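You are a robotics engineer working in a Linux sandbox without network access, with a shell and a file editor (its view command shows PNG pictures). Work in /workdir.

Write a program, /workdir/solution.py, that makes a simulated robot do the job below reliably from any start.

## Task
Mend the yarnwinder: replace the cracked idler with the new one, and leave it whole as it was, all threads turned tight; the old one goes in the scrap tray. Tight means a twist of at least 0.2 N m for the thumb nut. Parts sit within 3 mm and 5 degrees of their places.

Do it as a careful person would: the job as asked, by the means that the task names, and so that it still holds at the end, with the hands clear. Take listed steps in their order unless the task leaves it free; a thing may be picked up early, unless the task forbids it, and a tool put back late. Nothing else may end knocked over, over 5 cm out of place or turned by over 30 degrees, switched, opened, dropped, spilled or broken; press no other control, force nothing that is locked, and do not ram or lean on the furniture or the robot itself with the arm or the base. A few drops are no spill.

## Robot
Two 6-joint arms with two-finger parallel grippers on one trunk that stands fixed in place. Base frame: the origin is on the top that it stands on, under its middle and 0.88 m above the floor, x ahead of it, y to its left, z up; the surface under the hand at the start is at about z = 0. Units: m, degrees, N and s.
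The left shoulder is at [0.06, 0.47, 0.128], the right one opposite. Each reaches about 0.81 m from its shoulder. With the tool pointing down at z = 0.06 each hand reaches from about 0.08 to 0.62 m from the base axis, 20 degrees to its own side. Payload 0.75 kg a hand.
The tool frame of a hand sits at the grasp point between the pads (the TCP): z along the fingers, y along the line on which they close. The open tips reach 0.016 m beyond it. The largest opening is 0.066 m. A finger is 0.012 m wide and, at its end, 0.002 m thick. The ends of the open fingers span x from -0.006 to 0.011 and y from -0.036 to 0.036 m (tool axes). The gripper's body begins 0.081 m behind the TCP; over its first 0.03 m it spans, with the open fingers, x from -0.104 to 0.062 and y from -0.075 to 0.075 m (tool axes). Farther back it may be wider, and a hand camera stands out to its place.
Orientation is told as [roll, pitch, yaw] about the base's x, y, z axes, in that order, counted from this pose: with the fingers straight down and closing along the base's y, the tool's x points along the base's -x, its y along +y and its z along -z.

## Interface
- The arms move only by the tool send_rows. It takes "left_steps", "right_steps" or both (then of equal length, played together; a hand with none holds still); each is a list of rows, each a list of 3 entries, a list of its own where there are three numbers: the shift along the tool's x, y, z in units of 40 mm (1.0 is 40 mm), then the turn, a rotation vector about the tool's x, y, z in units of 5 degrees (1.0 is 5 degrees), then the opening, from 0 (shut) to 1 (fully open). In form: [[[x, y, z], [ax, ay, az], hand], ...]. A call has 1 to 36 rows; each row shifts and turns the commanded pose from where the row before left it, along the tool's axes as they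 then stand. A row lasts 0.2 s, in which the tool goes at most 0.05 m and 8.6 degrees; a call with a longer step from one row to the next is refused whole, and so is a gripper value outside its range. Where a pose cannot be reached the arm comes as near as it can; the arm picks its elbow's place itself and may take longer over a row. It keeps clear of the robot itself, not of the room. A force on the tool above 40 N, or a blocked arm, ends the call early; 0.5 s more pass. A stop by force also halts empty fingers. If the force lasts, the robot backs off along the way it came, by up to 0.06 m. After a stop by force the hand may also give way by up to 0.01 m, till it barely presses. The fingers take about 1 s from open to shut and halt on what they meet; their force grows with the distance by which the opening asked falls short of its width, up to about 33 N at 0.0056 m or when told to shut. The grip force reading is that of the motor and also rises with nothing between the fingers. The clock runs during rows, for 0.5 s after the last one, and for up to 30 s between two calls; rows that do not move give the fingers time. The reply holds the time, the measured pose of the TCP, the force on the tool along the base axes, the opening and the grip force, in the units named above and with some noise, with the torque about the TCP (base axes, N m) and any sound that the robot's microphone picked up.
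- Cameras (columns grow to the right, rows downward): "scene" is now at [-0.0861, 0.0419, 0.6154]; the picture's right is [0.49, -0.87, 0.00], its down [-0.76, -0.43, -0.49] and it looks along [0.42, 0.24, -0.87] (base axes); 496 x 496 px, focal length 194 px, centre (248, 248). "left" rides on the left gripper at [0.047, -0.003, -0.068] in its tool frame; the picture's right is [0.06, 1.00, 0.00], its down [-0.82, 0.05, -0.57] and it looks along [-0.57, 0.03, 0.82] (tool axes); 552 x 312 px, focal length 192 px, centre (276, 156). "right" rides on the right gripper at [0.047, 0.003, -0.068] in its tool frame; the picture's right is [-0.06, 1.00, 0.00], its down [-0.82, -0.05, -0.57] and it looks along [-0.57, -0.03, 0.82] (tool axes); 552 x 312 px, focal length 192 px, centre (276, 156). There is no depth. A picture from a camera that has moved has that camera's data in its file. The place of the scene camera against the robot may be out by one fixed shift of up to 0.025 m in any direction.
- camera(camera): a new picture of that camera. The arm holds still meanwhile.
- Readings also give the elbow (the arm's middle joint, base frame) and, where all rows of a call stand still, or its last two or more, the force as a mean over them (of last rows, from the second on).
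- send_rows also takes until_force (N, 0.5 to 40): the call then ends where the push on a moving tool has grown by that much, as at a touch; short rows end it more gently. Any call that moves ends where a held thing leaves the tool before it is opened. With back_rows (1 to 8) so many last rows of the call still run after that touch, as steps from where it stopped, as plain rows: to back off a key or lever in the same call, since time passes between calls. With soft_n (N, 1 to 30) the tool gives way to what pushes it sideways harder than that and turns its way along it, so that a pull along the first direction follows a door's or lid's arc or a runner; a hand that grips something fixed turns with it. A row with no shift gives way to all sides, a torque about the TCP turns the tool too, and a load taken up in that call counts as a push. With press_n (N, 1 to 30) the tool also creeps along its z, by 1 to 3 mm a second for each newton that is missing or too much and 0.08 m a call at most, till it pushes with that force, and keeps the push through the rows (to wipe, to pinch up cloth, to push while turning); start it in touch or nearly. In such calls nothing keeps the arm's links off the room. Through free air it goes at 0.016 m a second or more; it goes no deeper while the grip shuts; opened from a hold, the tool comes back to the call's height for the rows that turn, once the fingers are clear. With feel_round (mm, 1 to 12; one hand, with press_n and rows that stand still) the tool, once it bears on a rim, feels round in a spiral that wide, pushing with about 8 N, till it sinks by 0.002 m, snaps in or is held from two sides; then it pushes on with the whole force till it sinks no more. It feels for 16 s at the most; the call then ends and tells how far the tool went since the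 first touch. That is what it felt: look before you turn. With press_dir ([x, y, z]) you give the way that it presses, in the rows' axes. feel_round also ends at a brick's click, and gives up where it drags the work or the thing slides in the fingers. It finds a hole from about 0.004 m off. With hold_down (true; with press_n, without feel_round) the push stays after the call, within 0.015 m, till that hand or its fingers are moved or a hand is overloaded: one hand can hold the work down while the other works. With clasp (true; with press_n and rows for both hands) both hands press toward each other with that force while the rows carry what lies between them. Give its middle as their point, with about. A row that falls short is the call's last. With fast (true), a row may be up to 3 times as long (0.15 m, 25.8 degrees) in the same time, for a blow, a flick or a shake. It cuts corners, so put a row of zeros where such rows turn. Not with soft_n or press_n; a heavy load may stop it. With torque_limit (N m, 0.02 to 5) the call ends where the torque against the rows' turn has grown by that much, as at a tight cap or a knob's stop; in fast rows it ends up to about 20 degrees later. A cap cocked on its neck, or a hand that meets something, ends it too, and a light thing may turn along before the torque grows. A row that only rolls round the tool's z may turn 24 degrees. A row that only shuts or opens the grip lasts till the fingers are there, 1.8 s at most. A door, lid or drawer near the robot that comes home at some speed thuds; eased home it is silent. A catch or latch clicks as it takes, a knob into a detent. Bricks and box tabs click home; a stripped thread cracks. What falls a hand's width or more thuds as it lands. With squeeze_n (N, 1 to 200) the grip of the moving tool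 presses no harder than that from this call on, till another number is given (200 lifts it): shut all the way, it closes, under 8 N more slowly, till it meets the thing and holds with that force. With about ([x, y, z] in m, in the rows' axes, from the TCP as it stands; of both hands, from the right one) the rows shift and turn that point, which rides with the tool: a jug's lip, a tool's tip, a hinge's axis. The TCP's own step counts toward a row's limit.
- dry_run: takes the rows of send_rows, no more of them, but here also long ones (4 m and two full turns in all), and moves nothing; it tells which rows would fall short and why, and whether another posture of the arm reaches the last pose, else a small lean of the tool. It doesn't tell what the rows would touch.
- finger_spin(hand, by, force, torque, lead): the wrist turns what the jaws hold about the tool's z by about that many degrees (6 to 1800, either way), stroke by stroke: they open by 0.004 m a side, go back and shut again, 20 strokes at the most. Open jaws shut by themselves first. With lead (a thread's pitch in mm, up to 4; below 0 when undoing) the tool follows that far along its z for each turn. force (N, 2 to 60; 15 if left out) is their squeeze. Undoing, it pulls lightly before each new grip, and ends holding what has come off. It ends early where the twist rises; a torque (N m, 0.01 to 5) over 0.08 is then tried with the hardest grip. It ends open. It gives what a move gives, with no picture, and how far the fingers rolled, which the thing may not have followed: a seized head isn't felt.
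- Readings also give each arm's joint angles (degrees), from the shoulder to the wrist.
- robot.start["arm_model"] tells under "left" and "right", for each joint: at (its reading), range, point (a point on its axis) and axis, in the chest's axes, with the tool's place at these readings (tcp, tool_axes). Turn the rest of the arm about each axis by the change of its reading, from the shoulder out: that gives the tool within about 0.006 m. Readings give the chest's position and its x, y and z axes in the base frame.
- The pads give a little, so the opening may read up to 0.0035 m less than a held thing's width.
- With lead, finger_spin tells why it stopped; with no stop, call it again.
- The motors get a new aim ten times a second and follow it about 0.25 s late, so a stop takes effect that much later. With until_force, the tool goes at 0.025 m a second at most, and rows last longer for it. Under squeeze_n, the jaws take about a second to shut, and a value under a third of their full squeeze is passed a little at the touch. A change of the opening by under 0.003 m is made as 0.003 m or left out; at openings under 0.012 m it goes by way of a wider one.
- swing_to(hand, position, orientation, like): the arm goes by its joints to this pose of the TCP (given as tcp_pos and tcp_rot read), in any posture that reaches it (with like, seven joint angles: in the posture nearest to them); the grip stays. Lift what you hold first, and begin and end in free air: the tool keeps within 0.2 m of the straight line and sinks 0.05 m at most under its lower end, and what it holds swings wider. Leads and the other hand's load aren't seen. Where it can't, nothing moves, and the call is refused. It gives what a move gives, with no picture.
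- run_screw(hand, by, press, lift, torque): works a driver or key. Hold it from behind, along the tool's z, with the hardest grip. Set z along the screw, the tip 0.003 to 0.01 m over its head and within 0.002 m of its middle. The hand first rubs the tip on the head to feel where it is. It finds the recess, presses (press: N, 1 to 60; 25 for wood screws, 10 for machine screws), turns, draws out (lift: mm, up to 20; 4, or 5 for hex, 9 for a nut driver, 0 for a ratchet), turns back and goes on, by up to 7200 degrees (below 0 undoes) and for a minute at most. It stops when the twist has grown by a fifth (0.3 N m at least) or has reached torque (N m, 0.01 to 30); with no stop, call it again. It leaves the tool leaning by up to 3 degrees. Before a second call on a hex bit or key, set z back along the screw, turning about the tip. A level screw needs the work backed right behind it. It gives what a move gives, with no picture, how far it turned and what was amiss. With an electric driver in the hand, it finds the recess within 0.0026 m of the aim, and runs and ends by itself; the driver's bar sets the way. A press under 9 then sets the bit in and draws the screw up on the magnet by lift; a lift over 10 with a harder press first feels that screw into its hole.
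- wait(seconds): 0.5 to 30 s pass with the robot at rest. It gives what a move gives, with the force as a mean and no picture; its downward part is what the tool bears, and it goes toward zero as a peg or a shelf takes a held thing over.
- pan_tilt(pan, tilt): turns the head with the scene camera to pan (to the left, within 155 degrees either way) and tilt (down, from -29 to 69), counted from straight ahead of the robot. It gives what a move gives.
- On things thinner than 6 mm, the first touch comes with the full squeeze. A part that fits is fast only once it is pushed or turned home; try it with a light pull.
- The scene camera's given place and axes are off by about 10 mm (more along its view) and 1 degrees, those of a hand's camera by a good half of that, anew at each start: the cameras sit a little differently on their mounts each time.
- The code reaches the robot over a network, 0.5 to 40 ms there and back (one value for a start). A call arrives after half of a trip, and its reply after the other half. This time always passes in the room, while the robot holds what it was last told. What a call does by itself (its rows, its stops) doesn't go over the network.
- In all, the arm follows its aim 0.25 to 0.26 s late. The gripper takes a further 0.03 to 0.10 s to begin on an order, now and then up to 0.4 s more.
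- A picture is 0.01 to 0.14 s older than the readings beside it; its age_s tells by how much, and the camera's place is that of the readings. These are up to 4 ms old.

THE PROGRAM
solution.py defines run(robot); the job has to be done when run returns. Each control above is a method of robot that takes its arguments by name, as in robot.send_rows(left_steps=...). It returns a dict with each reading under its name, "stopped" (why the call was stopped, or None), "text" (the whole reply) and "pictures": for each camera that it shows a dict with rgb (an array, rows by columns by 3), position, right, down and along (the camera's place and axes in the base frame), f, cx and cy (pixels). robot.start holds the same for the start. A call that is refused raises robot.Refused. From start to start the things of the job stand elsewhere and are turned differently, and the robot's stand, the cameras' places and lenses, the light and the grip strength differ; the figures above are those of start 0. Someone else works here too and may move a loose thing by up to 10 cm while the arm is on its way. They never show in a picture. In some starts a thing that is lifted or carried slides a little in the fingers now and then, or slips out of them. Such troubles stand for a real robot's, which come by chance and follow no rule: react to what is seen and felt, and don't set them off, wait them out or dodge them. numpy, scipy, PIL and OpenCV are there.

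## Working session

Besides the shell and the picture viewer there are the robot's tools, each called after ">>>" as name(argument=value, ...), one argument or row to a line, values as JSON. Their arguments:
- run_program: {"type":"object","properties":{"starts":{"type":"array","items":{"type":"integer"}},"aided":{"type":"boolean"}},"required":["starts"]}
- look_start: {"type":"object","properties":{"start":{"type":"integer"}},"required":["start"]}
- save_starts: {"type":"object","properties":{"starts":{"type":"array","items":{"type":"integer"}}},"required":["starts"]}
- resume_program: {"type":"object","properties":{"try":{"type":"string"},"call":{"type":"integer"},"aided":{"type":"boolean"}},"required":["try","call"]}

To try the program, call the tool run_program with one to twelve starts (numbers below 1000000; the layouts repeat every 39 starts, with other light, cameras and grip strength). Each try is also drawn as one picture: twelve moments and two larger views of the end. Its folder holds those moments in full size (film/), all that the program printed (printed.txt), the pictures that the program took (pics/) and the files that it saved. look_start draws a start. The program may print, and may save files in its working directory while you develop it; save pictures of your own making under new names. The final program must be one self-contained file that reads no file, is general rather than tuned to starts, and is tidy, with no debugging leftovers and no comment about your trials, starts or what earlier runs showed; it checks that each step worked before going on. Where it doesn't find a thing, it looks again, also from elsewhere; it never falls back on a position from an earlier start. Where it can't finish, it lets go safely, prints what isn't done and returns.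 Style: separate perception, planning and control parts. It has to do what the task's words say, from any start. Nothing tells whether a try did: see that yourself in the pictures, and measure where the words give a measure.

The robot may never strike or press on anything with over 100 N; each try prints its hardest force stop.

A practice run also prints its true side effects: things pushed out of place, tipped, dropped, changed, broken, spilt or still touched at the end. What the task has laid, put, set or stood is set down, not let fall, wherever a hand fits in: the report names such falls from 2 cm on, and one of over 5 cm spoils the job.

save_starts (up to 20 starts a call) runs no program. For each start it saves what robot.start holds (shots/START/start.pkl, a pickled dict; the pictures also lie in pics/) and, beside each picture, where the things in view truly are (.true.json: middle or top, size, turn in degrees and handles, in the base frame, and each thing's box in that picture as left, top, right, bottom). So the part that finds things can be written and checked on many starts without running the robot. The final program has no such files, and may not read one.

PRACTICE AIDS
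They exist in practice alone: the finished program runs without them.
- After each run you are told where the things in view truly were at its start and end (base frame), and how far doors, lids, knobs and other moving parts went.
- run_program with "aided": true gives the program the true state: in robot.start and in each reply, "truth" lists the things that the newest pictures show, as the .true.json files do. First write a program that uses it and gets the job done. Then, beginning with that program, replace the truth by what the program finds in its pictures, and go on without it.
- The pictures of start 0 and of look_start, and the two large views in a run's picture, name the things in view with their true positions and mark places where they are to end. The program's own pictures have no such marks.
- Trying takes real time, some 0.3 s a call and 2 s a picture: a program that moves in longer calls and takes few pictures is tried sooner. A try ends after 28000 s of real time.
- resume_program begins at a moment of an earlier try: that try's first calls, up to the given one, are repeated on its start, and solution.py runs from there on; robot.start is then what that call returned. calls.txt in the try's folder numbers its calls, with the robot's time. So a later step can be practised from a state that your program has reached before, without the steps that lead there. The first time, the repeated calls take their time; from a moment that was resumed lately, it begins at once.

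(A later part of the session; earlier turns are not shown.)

```bash
cd /workdir; cat src/e_lookout.py src/f_planner.py src/g_arm.py
```

```text
def plan_view(solids, origin, size, sign):
    """A raster of the solids' tops (sign 1) or undersides (sign -1); infinite where there is none."""
    image = np.full(size[::-1], -np.inf, np.float32)
    for corners in sorted(solids, key=lambda corners: (sign * corners[:, 2]).max()):
        outline = cv2.convexHull(((corners[:, :2] - origin) / Table.STEP).round().astype(np.int32))
        cv2.fillConvexPoly(image, outline, float((sign * corners[:, 2]).max()))
    return sign * image


class Table:
    """A map of how high unknown things on the table can be, from the space that the pictures show to be empty."""

    STEP, ORIGIN, SIZE = 5, np.array([-100, -300]), np.array([160, 210])
    LEVELS = (240, 200, 160, 130, 100, 80, 60, 45, 30, 15, 0)

    def __init__(self):
        self.cells = self.ORIGIN + self.STEP * grid(*map(np.arange, self.SIZE))
        self.heights = np.full(len(self.cells), float(self.LEVELS[0]))

    def note(self, picture, world):
        depths = world.depths(picture)[0]
        clear = np.where(bare(picture.shades), np.inf, np.where(np.isinf(depths), 0, depths + 25))
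        clear[np.isnan(picture.shades[..., 0])] = 0
        for z in self.LEVELS:
            points = carried(inverse(picture.camera.pose), np.c_[self.cells, np.full(len(self.cells), z)])
            pixels = picture.pixels(points)
            seen = np.flatnonzero(picture.shows(pixels) & (points[:, 2] > 20))
            columns, rows = pixels[seen].round().astype(int).T
            empty = seen[points[seen, 2] < clear[rows, columns]]
            self.heights[empty] = np.minimum(self.heights[empty], z)
        self.heights[np.isfinite(self.known(world)).ravel()] = 0

    def known(self, world, without=None):
        """The tops of the known things that are not in the hand."""
        solids = [carried(thing.pose, solid.corners) for thing in world.things if thing.known
                  and not thing.rides_on(world.hand) and not thing.rides_on(without) for solid in thing.solids]
        return plan_view(solids, self.ORIGIN, self.SIZE, 1)

    def block(self, place, radius, height):
        near = np.linalg.norm(self.cells - place[:2, 3], axis=1) < radius
        self.heights[near] = np.maximum(self.heights[near], height)

    def image(self, world, without=None):
        heights = self.heights.reshape(self.SIZE[::-1]).astype(np.float32)
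        return np.maximum(cv2.morphologyEx(heights, cv2.MORPH_OPEN, np.ones((3, 3))), self.known(world, without))


class Lookout:
    """Takes the pictures and keeps the world true to them."""

    TILES = grid(np.arange(120, 481, 120), np.arange(-60, 541, 120))
    STANDING = spread(8, 0.1, 0.05, 5)      # of a thing just found on the table

    def __init__(self, robot, world):
        self.robot, self.world, self.table = robot, world, Table()

    def begin(self):
        """Finds the hand camera's place by the fingers, and makes a first guess at each thing by the scene camera."""
        world, shots = self.world, self.robot.start["pictures"]
        world.fit(Picture(shots["left"], world.camera), [world.hand], (25, 16, 12, 8, 5, 3, 2, 2))
        world.put(world.cover, world.base, flat(), spread(0.3, 0.1, 0.1, 0.3))
        world.put(world.crank, world.cover, flat(DRIVE_X), spread(0.4, 0.2, 0.5, 10))
        world.put(world.cone, world.cover, flat(SPINDLE_X), spread(0.4, 0.2, 0.5))
        world.put(world.nut, world.base, flat(z=COVER_TOP), spread(0.1, 0.2))
        world.put(world.old, world.base, flat(z=IDLER_SEAT), spread(0.1))
        picture = Picture(shots["scene"], world.head)
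        for thing in (world.base, world.tray, world.new):
            world.put(thing, None, flat(), self.STANDING)
            thing.local = world.search(picture, thing, self.TILES, np.arange(0, thing.period, 15))[0][1]

    def map_from_head(self):
        """Adds the scene camera's first picture to the map, once the winder's true place tells that camera's error."""
        world = self.world
        picture = Picture(self.robot.start["pictures"]["scene"], world.head)
        seen = world.search(picture, world.base, world.base.pose[None, :2, 3], yaw_of(world.base.pose) + np.array([-4, 4]))[0][1]
        world.head.local = flat(*(world.base.pose - seen)[:2, 3]) @ world.head.local
        saved = world.save()
        world.fit(picture, world.parts(world.base) + [world.tray, world.new], (4, 3, 2, 2))
        self.table.note(picture, world)
        world.restore(saved)

    def picture(self):
        """A new picture from the hand, in which a held thing is measured at once."""
        world = self.world
        picture = Picture(self.robot.camera(camera="left")["pictures"]["left"], world.camera)
        if world.held:
            self.measure_load(picture)
        picture.shades[world.depths(picture)[1]] = np.nan
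        return picture

    def measure_load(self, picture):
        world, held = self.world, self.world.held
        for slack, reaches in ((0.4, (6, 4, 3, 2, 2)), (6, (30, 22, 16, 12, 8, 5, 3, 2, 2))):
            saved = world.save()
            world.loosen(held, spread(slack, slack, slack, slack * (held.period > 1)))
            world.fit(picture, world.parts(held), reaches)
            if share([held]) > 0.6:
                return
            world.restore(saved)

    def confirm(self, picture, thing, slack):
        """Corrects the estimate of a thing, if the picture shows it about where it is thought to be."""
        world, saved = self.world, self.world.save()
        world.loosen(thing, spread(slack, yaw=slack / 2 * (thing.period > 1)))
        world.fit(picture, world.parts(thing) + [world.hand] * (world.held is None))
        if share(world.parts(thing)) > 0.55 and world.agreement(picture, thing) > 0.42:
            self.table.note(picture, world)
            return True
        world.restore(saved)
        return False

    def find_crank(self):
        """Measures how the crank is turned."""
        world, picture, scores = self.world, self.picture(), {}
        for yaw in range(-180, 180, 10):
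            world.crank.local = flat(DRIVE_X, yaw=yaw)
            scores[yaw] = world.agreement(picture, world.crank)
        world.put(world.crank, world.cover, flat(DRIVE_X, yaw=max(scores, key=scores.get)), spread(0.4, 0.5, 0.5, 8))
        if not self.confirm(picture, world.base, 0.5) or share([world.crank]) < 0.5:
            raise Upset("the crank is not seen")

    def find(self, thing, anywhere):
        """Looks for a thing where it was, then near there, then, if so told, all over the table."""
        world, picture = self.world, self.picture()
        if self.confirm(picture, thing, 5):
            return True
        near, turns = thing.pose[:2, 3] + grid((-55, 55), (-55, 55)), np.arange(0, thing.period, 15)
        searches = [(near, yaw_of(thing.pose) + turns[:3] - 15), (near, turns)] + [(self.TILES, turns)] * anywhere
        for centres, yaws in searches:
            for _, pose in world.search(picture, thing, centres, yaws)[:2]:
                saved = world.save()
                world.put(thing, None, pose, self.STANDING)
                if self.confirm(picture, thing, 0):
                    return True
                world.restore(saved)
        return False


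# ======================================================================================================
# Planning
# ======================================================================================================

def gripper_boxes(width):
    """Corners of boxes round the gripper, in the frame of the place under its TCP."""
    half = width / 2
    boxes = [((-20, 20), (-75, 75), 75), ((-65, -30), (-25, 25), 62), ((0, 104), (-40, 40), 95)]
    for side in (-1, 1):
        boxes += [(xs, (side * half, side * (half + thick)), z)
                  for xs, thick, z in (((-10, 10), 9, -17), ((-16, 21), 21, 0), ((-28, 27), 28, 28))]
    return [np.array(list(itertools.product(xs, ys, [z]))) for xs, ys, z in boxes]


class Planner:
    """Chooses places and ways for the hand. A stand is a row of x, y and yaw."""

    TURN_LIMIT = 125        # of the hand against the arm
    HEADROOM = 14

    def __init__(self, world, table):
        self.world, self.table, self.shoulder = world, table, world.chain.points[0, :2]

    def bearing(self, xy):
        off = np.asarray(xy) - self.shoulder
        return np.degrees(np.arctan2(off[..., 1], off[..., 0]))

    def turn(self, place):
        return wrapped(yaw_of(place) - self.bearing(place[:2, 3]))

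    def underside(self, width):
        world, solids = self.world, gripper_boxes(width)
        for thing in world.parts(world.held):
            solids += [carried(FINGERS_DOWN @ thing.seen_from(world.hand), solid.corners) for solid in thing.solids]
        image = plan_view(solids, np.array([-150, -150]), (61, 61), -1)
        rows, columns = np.nonzero(np.isfinite(image))
        return np.c_[Table.STEP * columns - 150, Table.STEP * rows - 150, image[rows, columns]]

    def floors(self, stands, width, margins, without=None):
        """For each margin and stand, the TCP's height at which the hand or its load would come that near a thing."""
        heights, points = self.table.image(self.world, without), self.underside(width)
        spots = (stands[:, :1] + 1j * stands[:, 1:2]
                 + np.exp(1j * np.radians(stands[:, 2:])) * (points[:, 0] + 1j * points[:, 1]))
        cells = ((np.stack([spots.real, spots.imag], -1) - Table.ORIGIN) / Table.STEP).round().astype(int)
        columns, rows = np.moveaxis(np.clip(cells, 0, Table.SIZE - 1), -1, 0)
        discs = [cv2.getStructuringElement(cv2.MORPH_ELLIPSE, (2 * (margin // Table.STEP) + 1,) * 2) for margin in margins]
        return np.array([(cv2.dilate(heights, disc)[rows, columns] - points[:, 2]).max(1) for disc in discs])

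    def room(self, stands, z, without=None):
        """How far, up to 35 mm, the open hand and its load keep from other things with the TCP at this height."""
        return 5 * (self.floors(stands, FULL_OPENING, range(5, 36, 5), without) <= z + 4).sum(0)

    def route(self, goal):
        """Tool poses that lead to the goal in three legs: up, across and down. A load is kept as low as is safe."""
        start = self.world.hand.pose
        ends = np.array([[*tool[:3, 3], self.turn(place_under(tool))] for tool in (start, goal)])
        if np.linalg.norm(ends[1, :2] - ends[0, :2]) < 8 and abs(ends[1, 3] - ends[0, 3]) < 5:
            return [line_between(start, goal, 12)]
        count = int(max(np.linalg.norm(ends[1, :2] - ends[0, :2]) / 15, abs(ends[1, 3] - ends[0, 3]) / 4)) + 2
        x, y, z, turn = np.linspace(*ends, count).T
        stands = np.c_[x, y, turn + self.bearing(np.c_[x, y])]
        floors = self.floors(stands, self.world.width, [15])[0] + self.HEADROOM
        z = np.maximum(floors, z.min() if self.world.held else max(z.max(), floors.max()))
        z = np.minimum(np.maximum.accumulate(z), np.maximum.accumulate(z[::-1])[::-1])
        way = [above(flat(x, y, 0, yaw), height) for (x, y, yaw), height in zip(stands, z)]
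        across = [pose for here, there in zip(way, way[1:]) for pose in line_between(here, there, 22)]
        up, down = line_between(start, way[0], 12), line_between(way[-1], goal, 12)
        legs = [up, across] if len(up) > 1 else [up + across]
        return legs + [down] if len(down) > 1 else legs[:-1] + [legs[-1] + down]

    def stands_at(self, centres):
        """Stands over the centres, with the hand turned every way that the arm allows."""
        turns = np.arange(-105, 106, 15)
        return np.c_[np.repeat(centres, len(turns), 0), (self.bearing(centres)[:, None] + turns).ravel()]

    def swing_needed(self, stands):
        now = self.turn(place_under(self.world.hand.pose))
        return np.abs(wrapped(stands[:, 2] - self.bearing(stands[:, :2])) - now)

    def grasp_yaw(self, thing, z):
        """The yaw at which the hand has most room round a thing that it may take any way round."""
        stands = self.stands_at(thing.pose[None, :2, 3])
        return stands[np.argmax(self.room(stands, z, thing) - self.swing_needed(stands) / 20), 2]

    def free_spot(self, z):
        """A place on the bare table for the held thing, handy to the winder but clear of its tall parts."""
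        world, centres = self.world, grid(np.arange(100, 421, 15), np.arange(-100, 451, 15))
        x, y, _ = carried(inverse(world.base.pose), np.c_[centres, np.zeros(len(centres))]).T
        reach = np.linalg.norm(centres - self.shoulder, axis=1)
        fit = (np.hypot(np.maximum(np.abs(x) - 120, 0), y) > 115) & (reach > 200) & (reach < 520)
        stands = self.stands_at(centres[fit])
        room = self.room(stands, z)
        if room.max() < 10:
            raise Failed("there is no free spot on the table")
        way = np.linalg.norm(stands[:, :2] - world.hand.pose[:2, 3], axis=1)
        x, y, yaw = stands[np.argmax(room - way / 15 - self.swing_needed(stands) / 20)]
        return flat(x, y, 0, yaw)

    def stance(self):
        """How the works can stand on the tray, in its frame: the drive shaft in a corner, both wheels on the rim."""
        world = self.world
        options = [flat(yaw=half) @ flat(-36, -23.5 * side, -1.5, 20.5 * side) @ flat(-DRIVE_X)
                   for half in (0, 180) for side in (-1, 1)]
        options = [option for option in options if abs(self.turn(world.tray.pose @ option)) < self.TURN_LIMIT]
        tools = [world.tray.pose @ option @ inverse(world.cover.local) for option in options]
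        stands = np.array([[*tool[:2, 3], yaw_of(place_under(tool))] for tool in tools])
        tall = [carried(world.tray.pose @ option, [(DRIVE_X - 50, 0, 0), (DRIVE_X, 0, 0), (SPINDLE_X, 0, 0)])
                for option in options]
        apart = np.linalg.norm(np.array(tall) - world.new.pose[:3, 3], axis=-1).min(1)
        return options[np.argmax(self.room(stands, tools[0][2, 3], world.tray) + np.minimum(apart, 130) / 3
                                 - self.swing_needed(stands) / 20)]

    def lookouts(self, thing):
        """High tool poses from which to seek a thing: first round where it was, then over the rest of the table."""
        x, y = np.clip(thing.pose[:2, 3], (150, -20), (360, 400))
        centres = [(x, y, 0), (x, y, 70), (x, y, -70), (200, 120, -30), (250, 330, 0), (250, 330, -80)]
        return [above(flat(x, y, 0, self.bearing((x, y)) + turn), 240, -50) for x, y, turn in centres]


# ======================================================================================================
# Control: the arm
# ======================================================================================================

def pose_read(reply, side):
    rot = Rotation.from_euler("xyz", reply[side + "_tcp_rot"], degrees=True).as_matrix()
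    return frame(rot, 1000 * np.array(reply[side + "_tcp_pos"])) @ FINGERS_DOWN


def camera_pose(shot):
    rot = Rotation.from_matrix(np.transpose([shot["right"], shot["down"], shot["along"]])).as_matrix()
    return frame(rot, 1000 * np.array(shot["position"]))


class Arm:
    """The left arm. Its soft joints trail their aim, by friction either way, by the load and by a learnt droop."""

    FRICTION = np.radians([0.13, 0.95, 0.55, 0.12, 0.25, 0.1])
    STIFFNESS = 137e3       # N mm / rad

    def __init__(self, robot, world):
        self.robot, self.world, self.chain = robot, world, world.chain
        self.droop, self.opening, self.load = np.zeros(6), 1.0, 0.0
        self.read(robot.start)
        self.aim = self.chain.pose(self.joints)

    @property
    def pose(self):
        return self.world.hand.pose

    @property
    def lag(self):
        return self.chain.solve(self.aim, self.joints) - self.joints

    def read(self, reply):
        self.joints = self.chain.solve(pose_read(reply, "left"), np.radians(reply["left_joint angles"])[Chain.JOINTS])
        self.width, self.twist = 1000 * reply["left_width"], reply["left_torque"][2]
        self.world.arm_moved(self.joints, self.width)
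        if reply["stopped"]:
            self.aim = self.chain.pose(self.joints)
        if self.world.held and self.width < self.world.held.grip.width - 10:
            raise Dropped(f"the {self.world.held.name} slipped out of the fingers")
        if reply["stopped"]:
            raise Upset("the arm was stopped: " + reply["stopped"])

    def joints_for(self, goal, near):
        return self.chain.solve(goal, near + self.world.joint_error) - self.world.joint_error

    def give(self, joints):
        """How far the joints rest from their aim, friction aside."""
        tool, twists = self.chain.forward(joints)
        return self.droop + self.load / self.STIFFNESS * twists.T @ (0, 0, 1, tool[1, 3], -tool[0, 3], 0)

    def send(self, aims, openings=None):
        """Plays commanded poses, one a row."""
        rows = list(zip(aims, openings or [self.opening] * len(aims)))
        for first in range(0, len(rows), 36):
            steps = []
            for aim, self.opening in rows[first:first + 36]:
                step, self.aim = step_between(self.aim, aim), aim
                steps.append([(step[:3] / 40).tolist(), (np.degrees(step[3:]) / 5).tolist(), float(self.opening)])
            self.read(self.robot.send_rows(left_steps=steps))

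    def swing(self, goal):
        joints = self.joints_for(goal, self.joints)
        self.aim = self.chain.pose(joints + self.give(joints))
        self.read(self.robot.swing_to(
            hand="left", position=(self.aim[:3, 3] / 1000).tolist(), like=np.insert(np.degrees(joints), 2, 0).tolist(),
            orientation=Rotation.from_matrix((self.aim @ FINGERS_DOWN)[:3, :3]).as_euler("xyz", degrees=True).tolist()))

    def follow(self, poses, free=True):
        """Leads the tool through the poses, aiming each joint past its place by its friction."""
        joints, sense, run, aims = self.joints, np.zeros(6), np.zeros(6), []
        for pose in poses:
            change = self.joints_for(pose, joints) - joints
            turning = np.where(np.abs(change) > np.radians(0.05) / len(poses), np.sign(change), sense)
            joints, sense, run = joints + change, turning, np.where(turning == sense, run, 0) + np.abs(change)
            aim = self.chain.pose(joints + self.give(joints) + sense * self.FRICTION)
            aims += line_between(aims[-1] if aims else self.aim, aim, 45, 8)
        self.send(aims)
        if free:
            surplus = self.lag - self.give(self.joints) - sense * self.FRICTION
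            self.droop += (run > np.radians(0.25)) * np.clip(surplus, -0.008, 0.008) * (0.1, 0.4, 0.3, 0.1, 0.1, 0.1)

    def move(self, goal, pace=15, free=True):
        self.follow(line_between(self.pose, goal, pace), free)

    def miss(self, goal):
        return step_between(goal, self.pose)

    def settle(self, goal, within=0.7):
        for _ in range(5):
            miss = self.miss(goal)
            if np.linalg.norm(miss[:2]) < within and abs(miss[2]) < 1.5 and np.abs(miss[3:]).max() < np.radians(0.6):
                break
            self.move(goal)

    def relax(self):
        """Takes back the push on whatever the tool touches."""
        self.send(line_between(self.aim, self.chain.pose(self.joints + self.give(self.joints)), 45, 8))

    def grip(self, opening):
        self.send([self.aim] * 4, [opening] * 4)

    def roll(self, centre, angles, openings=None):
        """Turns the wrist alone, to each of the angles from the aim centre; positive is clockwise from above."""
        self.send([centre @ flat(yaw=angle) for angle in angles], openings)
```

```bash
cd /workdir; cat src/h_job.py
```

```text
# ======================================================================================================
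# Control: the job
# ======================================================================================================

class Hands:
    """Finding, taking and placing things."""

    def __init__(self, robot):
        start = robot.start
        chain = Chain(start["arm_model"]["left"], start["chest position"])
        self.robot, self.world = robot, World(chain, camera_pose(start["pictures"]["scene"]))
        self.arm, self.lookout = Arm(robot, self.world), Lookout(robot, self.world)
        self.planner = Planner(self.world, self.lookout.table)

    def travel(self, goal):
        for leg in self.planner.route(goal):
            self.arm.follow(leg)

    def rise(self, by):
        self.arm.move(flat(z=by) @ self.arm.pose, 8, free=False)

    def locate(self, thing, view):
        """Finds a thing from this view, or else from higher up and from elsewhere."""
        for number, view in enumerate([view] + self.planner.lookouts(thing)):
            self.travel(view)
            if self.lookout.find(thing, anywhere=number > 0):
                return
        raise Failed(f"the {thing.name} was not found")

    def look(self, thing, slack=0.5):
        if not self.lookout.confirm(self.lookout.picture(), thing, slack):
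            raise Upset(f"the {thing.name} is not where it was")

    def grasp(self, thing, lift=0):
        return above(thing.pose, thing.grip.z + lift, thing.grip.x)

    def face(self, thing):
        """Turns a round thing's frame the way the hand is to take it."""
        if thing.period == 1 and thing.parent is None:
            thing.local = flat(*thing.pose[:3, 3], self.planner.grasp_yaw(thing, thing.pose[2, 3] + thing.grip.z))

    def reach(self, thing):
        """Brings the open fingers round a thing."""
        arm, whole = self.arm, self.world.base if thing.rides_on(self.world.base) else thing
        self.face(thing)
        self.locate(whole, self.grasp(thing, 100))
        self.face(thing)
        arm.grip(thing.grip.opening if whole is not thing else 1)
        self.travel(self.grasp(thing, 25))
        self.look(whole, 2)
        arm.settle(self.grasp(thing, 22), 1.2)
        arm.move(self.grasp(thing), 6)
        self.centre(thing, whole)

    def centre(self, thing, whole):
        self.look(whole)
        self.arm.settle(self.grasp(thing))
        self.arm.relax()

    def lift(self, thing):
        """Shuts the fingers on a thing and lifts it a little."""
        arm, world = self.arm, self.world
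        arm.grip(0)
        if abs(arm.width - thing.grip.width) > 5:
            arm.grip(1)
            raise Upset(f"the fingers missed the {thing.name}")
        rest, goal = (thing.parent, thing.local), flat(z=11) @ arm.pose
        world.attach(thing, world.hand, spread(1.5, 0.7, 1, thing.period > 1))
        arm.load = thing.grip.weight
        arm.move(goal, 3, free=False)
        if arm.miss(goal)[2] > 6.5:
            self.release(*rest, spread(0.3, 1), thing.grip.opening)
            raise Upset(f"the {thing.name} is stuck")
        if thing is world.cover:
            for part in (world.crank, world.cone):
                world.loosen(part, spread(0.5, 1.5, 2))
        self.lookout.picture()

    def holding(self, place):
        """The tool pose that puts the held thing there."""
        return place @ inverse(self.world.held.local)

    def release(self, parent, local, deviations, opening=1):
        thing, self.arm.load = self.world.held, 0
        self.arm.relax()
        self.world.put(thing, parent, local, deviations)
        self.arm.grip(opening)

    def set_down(self, place, parent=None, opening=1):
        """Lowers the held thing till it stands on the place, which is given on the parent, and lets go."""
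        arm, thing = self.arm, self.world.held
        surface = place if parent is None else parent.pose @ place
        arm.move(self.holding(surface @ flat(z=5)), 5)
        for depth in (4, 8, 12):
            arm.move(self.holding(surface @ flat(z=-depth)), 2, free=False)
            height = thing.pose[2, 3] - surface[2, 3]
            if height > 2.5 - depth:
                break
        if height > 7:
            self.lookout.table.block(surface, 40, surface[2, 3] + height)
            raise Upset(f"something is under the {thing.name}")
        self.release(parent, place, spread(5, 0.1, 0.05), opening)
        self.rise(25)
        self.look(parent or thing, 2)

    def lay_aside(self):
        spot = self.planner.free_spot(self.world.held.grip.z)
        self.travel(self.holding(spot @ flat(z=20)))
        self.lookout.picture()
        self.set_down(spot)


class Job(Hands):
    """The steps of the repair. Each goes on from the state that it finds, so that it can be begun anew."""

    ATTEMPTS = 6
    STROKE = 20             # degrees each way; the fingers must miss the cone
    TIGHT = 0.27            # N m, over the twist of the running nut

    def survey(self):
        world, arm = self.world, self.arm
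        if not world.base.known:
            self.lookout.begin()
        if np.linalg.norm(pose_read(self.robot.start, "right")[:2, 3] - world.base.pose[:2, 3]) < 400:
            self.robot.swing_to(hand="right", position=[0.3, -0.42, 0.33], orientation=[0, 0, 0])
        view = above(world.base.pose, 265, -60)
        arm.swing(view)
        self.locate(world.base, view)
        for x, z, yaw in ((-40, 220, 40), (-40, 220, -40), (-110, 170, 0)):
            arm.move(above(world.base.pose, z, x, yaw=yaw), 25)
            self.look(world.base)
        self.crank_yaw = yaw_of(world.crank.seen_from(world.base))
        for thing, turn in ((world.tray, -25), (world.new, 25)):
            xy = thing.pose[:2, 3]
            self.locate(thing, above(flat(*xy, 0, self.planner.bearing(xy) + turn), 180, -30))
        self.lookout.map_from_head()

    def take(self, thing):
        if self.world.held is not thing:
            self.reach(thing)
            if thing is self.world.nut and thing.parent is self.world.base:
                self.undo_nut()
            self.lift(thing)

    # ---- the nut

    @property
    def nut_gap(self):
        return self.world.nut.local[2, 3] - COVER_TOP

    def strokes(self, sense, count):
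        """Turns the nut, in with sense 1 and out with -1, and measures it again."""
        arm, centre, opening = self.arm, self.arm.aim, self.world.nut.grip.opening
        stroke = sense * self.STROKE * np.array([-1, 0, 1, 1, 1, 0, -1])
        arm.roll(centre, stroke[:1])
        arm.roll(centre, np.tile(stroke, count), ([0] * 4 + [opening] * 3) * count)
        self.measure_nut(centre)

    def measure_nut(self, centre):
        self.arm.roll(centre, [0])
        self.world.loosen(self.world.nut, spread(z=1.5))
        self.centre(self.world.nut, self.world.base)

    def undo_nut(self):
        for _ in range(12):
            last = self.nut_gap > THREAD_TOP - COVER_TOP - 0.7
            self.strokes(-1, 10)
            if last:
                return
        raise Failed("the nut does not come off")

    def tighten_nut(self):
        """Turns the nut in steps till its twist has risen enough."""
        arm, twists, opening = self.arm, [], self.world.nut.grip.opening
        centre = arm.aim
        for _ in range(25):
            angle = -self.STROKE
            arm.roll(centre, [angle])
            arm.grip(0)
            while angle < self.STROKE:
                running = np.median(twists) if len(twists) > 3 else 0.1
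                angle = min(self.STROKE, angle + (10 if arm.twist < running + 0.07 else 3))
                arm.roll(centre, [angle] * 3)
                twists.append(arm.twist)
                if arm.twist > running + self.TIGHT:
                    print(f"nut tightened with {arm.twist:.2f} N m")
                    arm.relax()
                    arm.grip(opening)
                    return
            arm.grip(opening)
            arm.roll(centre, [0])
        raise Upset("the nut does not get tight")

    # ---- fitting parts

    def insert(self, seat, catches):
        """Puts the held thing on the stud, down to the seat. catches are the heights over it where it may stick."""
        arm, world, thing = self.arm, self.world, self.world.held

        def over(lift, x=0, y=0, yaw=0):
            return self.holding(world.base.pose @ flat(x, y, seat + lift, yaw))

        def passes(catch):
            works = thing is world.cover
            wiggles = [[over(catch - 6, size * np.cos(phase), size * np.sin(phase), works * 2 * size * np.sin(2 * phase))
                        for phase in np.arange(12) * np.pi / 6] + [over(catch - 6)] for size in (0.8, 1.5, 2.2)]
            for way in [line_between(arm.pose, over(catch - 6), 2)] + wiggles:
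                arm.follow(way, free=False)
                if thing.seen_from(world.base)[2, 3] - seat < catch - 2.5:
                    return True
            return False

        self.locate(world.base, over(max(55, catches[0] + 40)))
        for _ in range(4):
            self.travel(over(catches[0] + 34))
            for yaw in (30, -30) if thing is world.cover else ():
                arm.move(over(catches[0] + 34, yaw=yaw))
                self.look(world.base)
            for lift in (catches[0] + 30, catches[0] + 6):
                arm.move(over(lift), 6)
                self.look(world.base)
            arm.settle(over(catches[0] + 3), 0.45)
            if all(passes(catch) for catch in catches):
                break
        else:
            raise Upset(f"the {thing.name} does not go on")
        arm.move(over(-2), 3, free=False)
        self.release(world.base, flat(z=seat), spread(0.3, 3, 0.3, 0.3 * (thing.period > 1)), thing.grip.opening)
        self.look(world.base)
        if share([thing]) < 0.5 or abs(thing.local[2, 3] - seat) > 1.5:
            raise Upset(f"the {thing.name} is not home")

    # ---- the steps

    def remove_nut(self):
        self.take(self.world.nut)
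        self.lay_aside()

    def park_works(self):
        arm, world = self.arm, self.world
        self.take(world.cover)
        self.locate(world.tray, self.holding(world.tray.pose @ self.planner.stance() @ flat(z=60)))
        stance = self.planner.stance()

        def over(lift, yaw=0):
            return self.holding(world.tray.pose @ stance @ flat(z=lift, yaw=yaw))

        self.travel(over(45))
        for yaw in (25, -25):
            arm.move(over(45, yaw))
            self.look(world.tray)
        arm.move(over(40))
        arm.settle(over(30), 1)
        arm.move(over(-2), 2, free=False)
        self.release(None, world.tray.pose @ stance, spread(3, 2, 2, 2))
        for part in (world.crank, world.cone):
            world.loosen(part, spread(1, 1.5, 4))
        self.rise(25)
        self.look(world.cover)

    def remove_old_idler(self):
        self.take(self.world.old)
        self.lay_aside()

    def fit_new_idler(self):
        self.take(self.world.new)
        self.insert(IDLER_SEAT, (STUD_TOP - IDLER_SEAT, 27))

    def refit_works(self):
        self.take(self.world.cover)
        self.insert(0, (20.5, BASE_TOP - SHAFT_FOOT))

    def set_crank(self):
        arm, world, crank = self.arm, self.world, self.world.crank
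        for _ in range(5):
            self.locate(world.base, above(world.base.pose, 170, -110))
            self.lookout.find_crank()
            off = wrapped(yaw_of(crank.seen_from(world.base)) - self.crank_yaw)
            if abs(off) < 2:
                return
            self.reach(crank)
            centre = arm.aim
            arm.grip(0)
            arm.roll(centre, np.linspace(0, off, int(abs(off) / 4) + 2))
            arm.grip(crank.grip.opening)
            crank.local = crank.local @ flat(yaw=-off)
        raise Upset("the crank does not stay as it was")

    def refit_nut(self):
        nut = self.world.nut
        if nut.parent is self.world.base:
            self.reach(nut)
        else:
            self.take(nut)
            self.insert(THREAD_TOP, (STUD_TOP - THREAD_TOP,))
            self.centre(nut, self.world.base)
        for _ in range(12):
            if self.nut_gap < 1:
                return self.tighten_nut()
            self.strokes(1, int(np.clip((self.nut_gap - 0.7) * 7, 1, 10)))
        raise Upset("the nut does not take the thread")

    def scrap_old_idler(self):
        world = self.world
        self.take(world.old)
        places = [flat(z=4, yaw=yaw) for yaw in (0, 180)]
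        place = min(places, key=lambda place: abs(self.planner.turn(world.tray.pose @ place)))
        self.locate(world.tray, self.holding(world.tray.pose @ place @ flat(z=70)))
        self.travel(self.holding(world.tray.pose @ place @ flat(z=36)))
        self.look(world.tray, 2)
        self.set_down(place, world.tray, 0.95)

    def persist(self, step):
        for _ in range(self.ATTEMPTS):
            try:
                return step()
            except Dropped as trouble:
                print(trouble)
                self.lose()
            except Upset as trouble:
                print(trouble)
                self.rise(30)
        raise Failed("it went wrong again and again")

    def lose(self):
        thing, self.arm.load = self.world.held, 0
        self.world.put(thing, None, levelled(thing.pose), Lookout.STANDING)
        self.arm.grip(1)

    def let_go(self):
        """Sets down what the hand holds, in its proper way if that works, and draws the hand clear."""
        for way in (self.park_works if self.world.laden else self.lay_aside, self.lower_here):
            if self.world.held:
                with contextlib.suppress(Failed, self.robot.Refused):
                    way()
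        with contextlib.suppress(Failed, self.robot.Refused):
            self.rise(max(220 - self.arm.pose[2, 3], 1))

    def lower_here(self):
        arm = self.arm
        while arm.pose[2, 3] > 15:
            goal = flat(z=-8) @ arm.pose
            arm.move(goal, 4, free=False)
            if arm.miss(goal)[2] < -5:
                break
        self.release(None, self.world.held.pose, Lookout.STANDING)

    def steps(self):
        return [self.survey, self.remove_nut, self.park_works, self.remove_old_idler, self.fit_new_idler,
                self.refit_works, self.set_crank, self.refit_nut, self.scrap_old_idler, self.set_crank]


def run(robot):
    job = Job(robot)
    steps = job.steps()
    try:
        while steps:
            job.persist(steps[0])
            steps.pop(0)
        print("The yarnwinder is mended.")
    except (Failed, robot.Refused) as trouble:
        print(f"Stopped, because {trouble}. Not done:", ", ".join(step.__name__.replace("_", " ") for step in steps))
    job.let_go()
```

```bash
cd /workdir; cat dev/drive.py dev/fake.py t7.py dev/ed.py; tail -40 /tmp/fk0/trace.txt
```

```text
"""dev harness: builds sol.py from src/, records calls, replays logs"""
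import sys,glob,pickle,os,numpy as np
np.set_printoptions(precision=2,suppress=True,linewidth=200)
def source(): return ''.join(open(f).read() for f in sorted(glob.glob('/workdir/src/*.py')))
def module():
    import types
    m=types.ModuleType('sol');sys.modules['sol']=m;src=source();path=f'/tmp/sol_{os.getpid()}.py';open(path,'w').write(src);exec(compile(src,path,'exec'),m.__dict__);return m
class Rec:
    def __init__(s,robot): s.r=robot; s.start=robot.start; s.Refused=robot.Refused; s.log=[('start',{},robot.start)]
    def __getattr__(s,n):
        f=getattr(s.r,n)
        def g(**kw):
            r=f(**kw); s.log.append((n,kw,r)); return r
        return g
    def save(s): pickle.dump(s.log,open('log.pkl','wb'))
def wrap(main):
    def run(robot):
        robot=Rec(robot)
        try: main(robot)
        finally: robot.save()
    return run
def logof(run): return pickle.load(open(sorted(glob.glob(f'/workdir/runs/{run}*'))[0]+'/log.pkl','rb'))
def truth(r): return {t['name']:t for t in r.get('truth') or [] if 'centre' in t}
def overlay(S,w,pic,scale=2):
    import cv2
    im=cv2.resize(np.clip(255*pic.light**(1/2.2),0,255).astype(np.uint8)[:,:,::-1],None,fx=scale,fy=scale,interpolation=cv2.INTER_CUBIC)
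    things,bodies=w.scene(pic.camera);idx,P,n,pa,_=S.visible_edges(pic,bodies,range(len(things)));uv=pic.pixels(P)
    off,wt=pic.find_edges(uv,n,pa,np.full(len(uv),2.5))
    for u,o,k,nn in zip(uv,off,wt,n):
        a=((u+.5)*scale).astype(int);cv2.circle(im,(int(a[0]),int(a[1])),1,(255,0,255) if k<=.2 else (0,255,255) if abs(o)<.6 else (0,0,255),-1)
    return np.ascontiguousarray(im[::-1,::-1]) if pic.camera is w.camera else im
def sheet(ims,cols,out='/workdir/v/a.png'):
    import cv2
    h=max(i.shape[0] for i in ims);wd=max(i.shape[1] for i in ims);ims=[cv2.copyMakeBorder(i,0,h-i.shape[0],0,wd-i.shape[1],0) for i in ims]
    while len(ims)%cols: ims.append(ims[0]*0)
    cv2.imwrite(out,np.vstack([np.hstack(ims[r:r+cols]) for r in range(0,len(ims),cols)]))
def assemble(S,w,W):
    w.put(w.base,None,W,S.spread(30,0.1,0.05,10));w.put(w.cover,w.base,np.eye(4),S.spread(.3,.1,.1,.3))
    w.put(w.crank,w.cover,S.flat(S.DRIVE_X),S.spread(.4,.2,.5,2));w.put(w.cone,w.cover,S.flat(S.SPINDLE_X),S.spread(.4,.2,.5))
    w.put(w.nut,w.base,S.flat(z=55),S.spread(.1,.2));w.put(w.old,w.base,S.flat(z=27),S.spread(.1))
def tpose(S,t,dx=0): return S.flat(*np.array(t['centre'][:2])*1000,0,t['yaw'])@S.flat(dx)

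# ---- tracing of the job, checkpoints, replay
import time,io,copy
def trace(S,robot,out):
    """logs estimates (and truth, if aided) to a file"""
    f=open(out,'w',buffering=1);T0=time.time()
    def P(*a): print(f'[{len(robot.log)-1}]',*a,file=f)
    def hook(cls,name,after):
        g=getattr(cls,name)
        def h(self,*a,**k):
            r=g(self,*a,**k);after(self,r,*a,**k);return r
        setattr(cls,name,h)
    v=lambda T:np.r_[T[:3,3],S.yaw_of(T),S.tilt_of(T)].round(1)
    cf=S.Lookout.confirm
    def confirm(self,pic,thing,slack):
        w=self.world;b=thing.seen_from(w.hand);ag=[];A=w.agreement
        w.agreement=lambda *a:(ag.append(A(*a)),ag[-1])[1]
        try: r=cf(self,pic,thing,slack)
        finally: del w.agreement
        d=S.step_between(b,thing.seen_from(w.hand));tcp=S.inverse(thing.pose)@w.hand.pose@S.FINGERS_DOWN
        P('  look',thing.name,'OK' if r else 'NO',' '.join(f'{t.name[:3]}{t.edges_found}/{t.edges_sought}' for t in w.parts(thing)+[w.hand]),'ag',np.round(ag,2),'d',(d*[1,1,1,57,57,57]).round(1)[[0,1,2,5]],'tcp',v(tcp),
          *([f'nut {w.nut.local[2,3]:.2f}'] if w.nut.parent is thing else []),*([f'crank {S.yaw_of(w.crank.local):.1f}'] if w.crank.rides_on(thing) else []))
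        if S.KEEP is not None: S.KEEP.append((len(robot.log)-1,overlay(S,w,pic,1.4)))
        return r
    S.Lookout.confirm=confirm;S.KEEP=None
    def ml(self,r,pic):
        w=self.world;t=w.held;P('  load',t.name,' '.join(f'{t.name[:3]}{t.edges_found}/{t.edges_sought}' for t in w.parts(t)),v(S.FINGERS_DOWN@t.local),'w',round(w.width,1))
    hook(S.Lookout,'measure_load',ml)
    def fo(self,r,poses,free=True):
        if not free:
            w=self.world;P('  push miss',self.miss(poses[-1])[:3].round(1),'held z',round(w.held.pose[2,3],1) if w.held else '')
    hook(S.Arm,'follow',fo)
    hook(S.Arm,'settle',lambda self,r,goal,within=.7:P('  settle',(self.miss(goal)*[1,1,1,57,57,57]).round(1),'droop',np.degrees(self.droop).round(1)))
    hook(S.Arm,'roll',lambda self,r,c,angles,o=None:len(angles)==3 and P('  roll',angles[0],'twist',self.twist,'lag',np.degrees(self.lag[5]).round(2),'w',round(self.width,1)))
    hook(S.Planner,'route',lambda self,r,goal:P('  route to',v(goal@S.FINGERS_DOWN),'z',*[round(p[2,3]) for p in sum(r,[])[::6]],'rows',*map(len,r)))
    ps=S.Job.persist
    def persist(self,step):
        P('STEP',step.__name__,'clock',robot.log[-1][2].get('clock'),'real',round(time.time()-T0))
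        ck=dict(world=self.world,table=self.lookout.table,arm={k:x for k,x in self.arm.__dict__.items() if k not in('robot',)},job={k:x for k,x in self.__dict__.items() if k not in('robot','world','arm','lookout','planner')})
        pickle.dump(ck,open(f'ck_{step.__name__}_{len(robot.log)-1}.pkl','wb'))
        return ps(self,step)
    S.Job.persist=persist
    S.print=lambda *a:(P('PRINT',*a),print(f'[{len(robot.log)-1}]',*a))
    return P
def restore(S,robot,path):
    ck=pickle.load(open(path,'rb'));j=S.Job.__new__(S.Job);j.__dict__.update(ck['job']);j.robot=robot;j.world=ck['world']
    j.arm=S.Arm.__new__(S.Arm);j.arm.__dict__.update(ck['arm']);j.arm.robot=robot
    j.lookout=S.Lookout(robot,j.world);j.lookout.table=ck['table'];j.planner=S.Planner(j.world,j.lookout.table);return j
class Replay:
    class End(BaseException): pass
    class Refused(Exception): pass
    def __init__(s,log): s.all=log;s.start=log[0][2];s.k=0
    def __getattr__(s,n):
        def g(**kw):
            s.k+=1
            if s.k>=len(s.all) or s.all[s.k][0]!=n: raise s.End(f'replay ends at {s.k} ({n})')
            return s.all[s.k][2]
        return g
"""kinematic stand-in for the robot, to test the program's logic offline"""
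from drive import *
import json,cv2
from scipy.spatial.transform import Rotation
class Fake:
    class Refused(Exception): pass
    def __init__(s,S,k,events=None):
        s.S=S;s.start=st=pickle.load(open(f'/workdir/shots/{k}/start.pkl','rb'));s.events=events or (lambda s:None);s.n=0
        t={x['name']:x for x in json.load(open(f'/workdir/shots/{k}/pics/000_scene.true.json'))['things'] if 'centre' in x}
        s.ch=S.Chain(st['arm_model']['left'],st['chest position']);s.w=w=S.World(s.ch,S.camera_pose(st['pictures']['scene']))
        s.q=s.ch.solve(S.pose_read(st,'left'),np.radians(st['left_joint angles'])[S.Chain.JOINTS]);s.width=65.9;w.arm_moved(s.q,s.width);s.aim=s.ch.pose(s.q)
        w.fit(S.Picture(st['pictures']['left'],w.camera),[w.hand],(25,16,12,8,5,3,2,2));s.rng=np.random.default_rng(k)
        w.bias=np.radians(s.rng.normal(size=6)*[.5,.5,.5,2,2,2]);w.sag*=0
        assemble(S,w,tpose(S,t['wheel cover'],5.5));w.put(w.tray,None,tpose(S,t['scrap tray']),S.spread());w.put(w.new,None,tpose(S,t['new idler']),S.spread())
        s.turning=None;s.twist=0;s.tight=0;s.clock=0;s.lost=False
    def reply(s,stopped=None):
        P=s.ch.pose(s.q);S=s.S
        return {'stopped':stopped,'clock':round(s.clock,1),'left_tcp_pos':list(P[:3,3]/1000),'left_tcp_rot':list(Rotation.from_matrix((P@S.FINGERS_DOWN)[:3,:3]).as_euler('xyz',degrees=True)),'left_joint angles':list(np.insert(np.degrees(s.q),2,0)),'left_width':s.width/1000,'left_torque':[0,0,s.twist]}
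    def support(s,t):
        S,w=s.S,s.w;b=t.seen_from(w.base);y=t.seen_from(w.tray);r=np.linalg.norm(b[:2,3])
        if r<12:
            seat,top={'nut':(62.3,66.5),'cover':(0,20.5)}.get(t.name,(27,66.5))
            return (w.base,seat) if r<1.3 or b[2,3]<top-1 else (None,top)
        if t is w.cover: return None,-1.5
        return (w.tray,4) if (np.abs(y[:2,3])<(25,12)).all() else (None,0)
    def row(s,o):
        S,w=s.S,s.w;tool,tw=s.ch.forward(s.q);give=np.radians([0,-1,-.3,0,0,0])+w.laden*4.4/137e3*tw.T@(0,0,1,tool[1,3],-tool[0,3],0)
        a=s.ch.solve(s.aim,s.q)-give;F=S.Arm.FRICTION;q=np.clip(s.q,a-F,a+F);old=w.hand.pose;t=w.held
        if t:
            z=s.support(t)[1];w.arm_moved(q,s.width);d=z-t.pose[2,3]
            if d>0: q=s.ch.solve(S.flat(z=d)@s.ch.pose(q),q)
        s.q=q;w.arm_moved(q,s.width);s.twist=.02;s.clock+=.2
        if s.turning is not None:
            d=S.wrapped(S.yaw_of(S.place_under(w.hand.pose))-S.yaw_of(S.place_under(old)));up=w.hand.pose[2,3]-s.z0
            if s.turning is w.crank: w.crank.local=w.crank.local@S.flat(yaw=d)
            else:
                z=w.nut.local[2,3]+d/360*1.25*.95-s.tight;s.tight=max(0,55-z);w.nut.local=S.flat(z=np.clip(z,55,62.3));s.twist=.1+s.tight/1.25*360*.015
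                if up>2:
                    if z>62.25: w.nut.local=S.flat(z=62.3+up);w.attach(w.nut,w.hand,S.spread());s.turning=None
                    else: s.q=s.ch.solve(S.flat(z=2-up)@s.ch.pose(q),q);w.arm_moved(s.q,s.width)
        if o>0:
            if t:
                p,z=s.support(t);fall=t.pose[2,3]-z
                if fall>2: print('   FAKE: fall',t.name,round(fall,1))
                P=S.flat(z=z)@S.levelled(t.pose);w.put(t,p,S.flat(z=z) if p is w.base else P if p is None else S.inverse(p.pose)@P,S.spread())
            s.turning=None;s.width=65.9*o
        elif not t and s.turning is None:
            s.width=0
            for t in (w.nut,w.cover,w.old,w.new,w.crank):
                m=S.step_between(S.above(t.pose,t.grip.z,t.grip.x),w.hand.pose)
                if np.abs(m[:3]).max()<6:
                    s.width=t.grip.width;s.z0=w.hand.pose[2,3]
                    if t is w.crank or t is w.nut and t.parent is w.base: s.turning=t
                    else: w.attach(t,w.hand,S.spread())
                    break
        w.arm_moved(s.q,s.width)
    def send_rows(s,left_steps):
        s.n+=1;s.events(s)
        assert len(left_steps)<=36
        for sh,tu,o in left_steps:
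            sh,tu=np.array(sh)*40,np.array(tu)*5
            if np.linalg.norm(sh)>50 or np.linalg.norm(tu)>(24 if np.abs(np.r_[sh,tu[:2]]).max()<1e-6 else 8.6): raise s.Refused(f'step {sh} {tu}')
            s.aim=s.S.nudged(s.aim,np.r_[sh,np.radians(tu)]);s.row(o)
        assert abs(s.q[5])<np.radians(170)
        return s.reply()
    def swing_to(s,hand,position,orientation,like=None):
        if hand=='left': s.aim=s.S.pose_read({'left_tcp_rot':orientation,'left_tcp_pos':position},'left');s.row(1)
        return s.reply()
    def camera(s,camera):
        S,w=s.S,s.w;shot=dict(s.start['pictures']['left']);H,W=shot['rgb'].shape[:2];px=S.grid(np.arange(W),np.arange(H))
        rays=np.c_[(px+.5-[shot['cx'],shot['cy']])/shot['f'],np.ones(len(px))];pa=S.cast(w.scene(w.camera)[1],rays)[1]
        im=np.array(list(S.PAINTS.values()),np.float32)[pa].reshape(H,W,3);im=cv2.GaussianBlur(im**2.2,(0,0),.7)**(1/2.2)
        shot['rgb']=np.clip(im+s.rng.normal(size=im.shape)*1.5,0,255).astype(np.uint8);return {'stopped':None,'pictures':{'left':shot}}
    def result(s):
        w=s.w;return ' '.join(f"{t.name}:{t.parent.name if t.parent else '-'}{t.local[2,3]:.0f}" for t in (w.nut,w.cover,w.old,w.new))+f' tight {s.tight/1.25*360*.015:.2f} crank {s.S.yaw_of(w.crank.local):.1f}'
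import sys; sys.path.insert(0,'dev')
from fake import *
for k in map(int,sys.argv[1:]):
    os.makedirs(f'/tmp/fk{k}',exist_ok=True);os.chdir(f'/tmp/fk{k}')
    S=module();f=Fake(S,k);r=Rec(f);trace(S,r,'trace.txt');t0=time.time();S.run(r);print(k,f.result(),len(r.log),sum(n=='camera' for n,_,_ in r.log),round(time.time()-t0))
def sub(p,*pairs):
    p='/workdir/'+p;s=open(p).read()
    for a,b in pairs:
        assert s.count(a)==1,(p,s.count(a),a);s=s.replace(a,b)
    open(p,'w').write(s)
[240]   load cover cov134/134 cra24/24 con33/35 [ 14.1   0.2 -61.4  -0.    0.2] w 53.0
[240]   look tray NO tra0/0 han160/164 ag [] d [0. 0. 0. 0.] tcp [ 48.5 -12.3 240.  165.8   0. ]
[240]   look tray NO tra0/43 han160/164 ag [] d [0. 0. 0. 0.] tcp [ -55.3 -115.4  240.   150.8    0. ]
[240]   look tray NO tra0/21 han160/164 ag [] d [0. 0. 0. 0.] tcp [ -12.3  103.1  240.  -173.2    0. ]
[240]   look tray NO tra0/46 han160/164 ag [] d [0. 0. 0. 0.] tcp [-94.1 -86.8 240.  130.4   0. ]
[240]   look tray NO tra0/28 han160/164 ag [] d [0. 0. 0. 0.] tcp [ -43.   112.8  240.  -157.6    0. ]
[240]   look tray NO tra0/50 han160/164 ag [] d [0. 0. 0. 0.] tcp [ -87.2 -156.2  240.   142.4    0. ]
[240]   look tray NO tra0/50 han160/164 ag [] d [0. 0. 0. 0.] tcp [ -78.5 -301.7  240.   151.4    0. ]
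[240]   route to [207.2 169.5 240.  -98.2   0. ] z 240 240 240 240 rows 20
[242]   load cover cov132/132 cra24/24 con31/35 [ 14.1   0.2 -61.4   0.    0.2] w 53.0
[242]   look tray NO tra0/0 han160/164 ag [] d [0. 0. 0. 0.] tcp [-139.1  173.   240.   162.2    0. ]
[242]   look tray NO tra0/26 han160/164 ag [] d [0. 0. 0. 0.] tcp [ -94.   184.8  240.  -173.8    0. ]
[242]   look tray NO tra0/13 han160/164 ag [] d [0. 0. 0. 0.] tcp [ 12.4 180.2 240.  141.2   0. ]
[242]   look tray NO tra0/26 han160/164 ag [] d [0. 0. 0. 0.] tcp [-194.   101.   240.  -137.2    0. ]
[242]   look tray NO tra0/17 han160/164 ag [] d [0. 0. 0. 0.] tcp [ 41.4 169.4 240.  135.8   0. ]
[242]   look tray NO tra0/50 han160/164 ag [] d [0. 0. 0. 0.] tcp [-123.5  256.7  240.  -152.2    0. ]
[242]   look tray NO tra0/51 han160/164 ag [] d [0. 0. 0. 0.] tcp [-119.2  280.   240.  -155.2    0. ]
[242]   route to [209.8 359.7 240.  -36.4   0. ] z 240 240 240 240 rows 20
[244]   load cover cov134/134 cra24/24 con32/35 [ 14.1   0.2 -61.4   0.    0.2] w 53.0
[244]   look tray NO tra0/0 han160/164 ag [] d [0. 0. 0. 0.] tcp [  47.9  138.7  240.  -136.1    0. ]
[244]   look tray NO tra0/44 han160/164 ag [] d [0. 0. 0. 0.] tcp [  19.5  207.1  240.  -160.1    0. ]
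[244]   look tray NO tra0/25 han160/164 ag [] d [0. 0. 0. 0.] tcp [ -53.    96.6  240.  -148.1    0. ]
[244]   look tray NO tra0/34 han160/164 ag [] d [0. 0. 0. 0.] tcp [   5.1  208.7  240.  -156.4    0. ]
[244]   look tray NO tra0/25 han160/164 ag [] d [0. 0. 0. 0.] tcp [ -60.8   95.4  240.  -147.4    0. ]
[244]   look tray NO tra0/60 han160/164 ag [] d [0. 0. 0. 0.] tcp [105.8 269.6 240.  -33.4   0. ]
[244]   look tray NO tra0/60 han160/164 ag [] d [0. 0. 0. 0.] tcp [-100.8  298.   240.  -150.4    0. ]
[244]   route to [ 272.3  374.8  240.  -116.4    0. ] z 240 240 240 240 240 rows 26
[246]   load cover cov131/131 cra24/24 con33/35 [ 14.1   0.2 -61.4   0.    0.2] w 53.0
[246]   look tray OK tra15/15 han160/164 ag [0.79] d [-0.  -0.  -0.  -0.1] tcp [ 52.2  74.8 240.  144.1   0. ]
[246]   route to [ 364.   334.4  104.9 -101.     0.2] z 229 161 105 105 rows 12 8
[250]   load cover cov127/127 cra24/24 con31/33 [ 14.1   0.2 -61.4   0.    0.2] w 53.0
[250]   look tray NO tra0/0 han160/164 ag [] d [0. 0. 0. 0.] tcp [  -1.8   -3.   104.9 -175.5    0.2]
[251]   push miss [ 0. -0.  0.] held z 35.5
[252]   push miss [ 0. -0.  0.] held z 27.5
[253]   push miss [ 0. -0.  0.] held z 19.5
[254]   push miss [ 0. -0.  0.] held z 11.5
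[255]   push miss [ 0. -0.  0.] held z 3.5
[256]   push miss [ 0.  -0.  -3.4] held z -1.1
[257]   push miss [ 0.  -0.1 -8. ] held z -1.1
[260]   push miss [-0. -0. -0.] held z 
```

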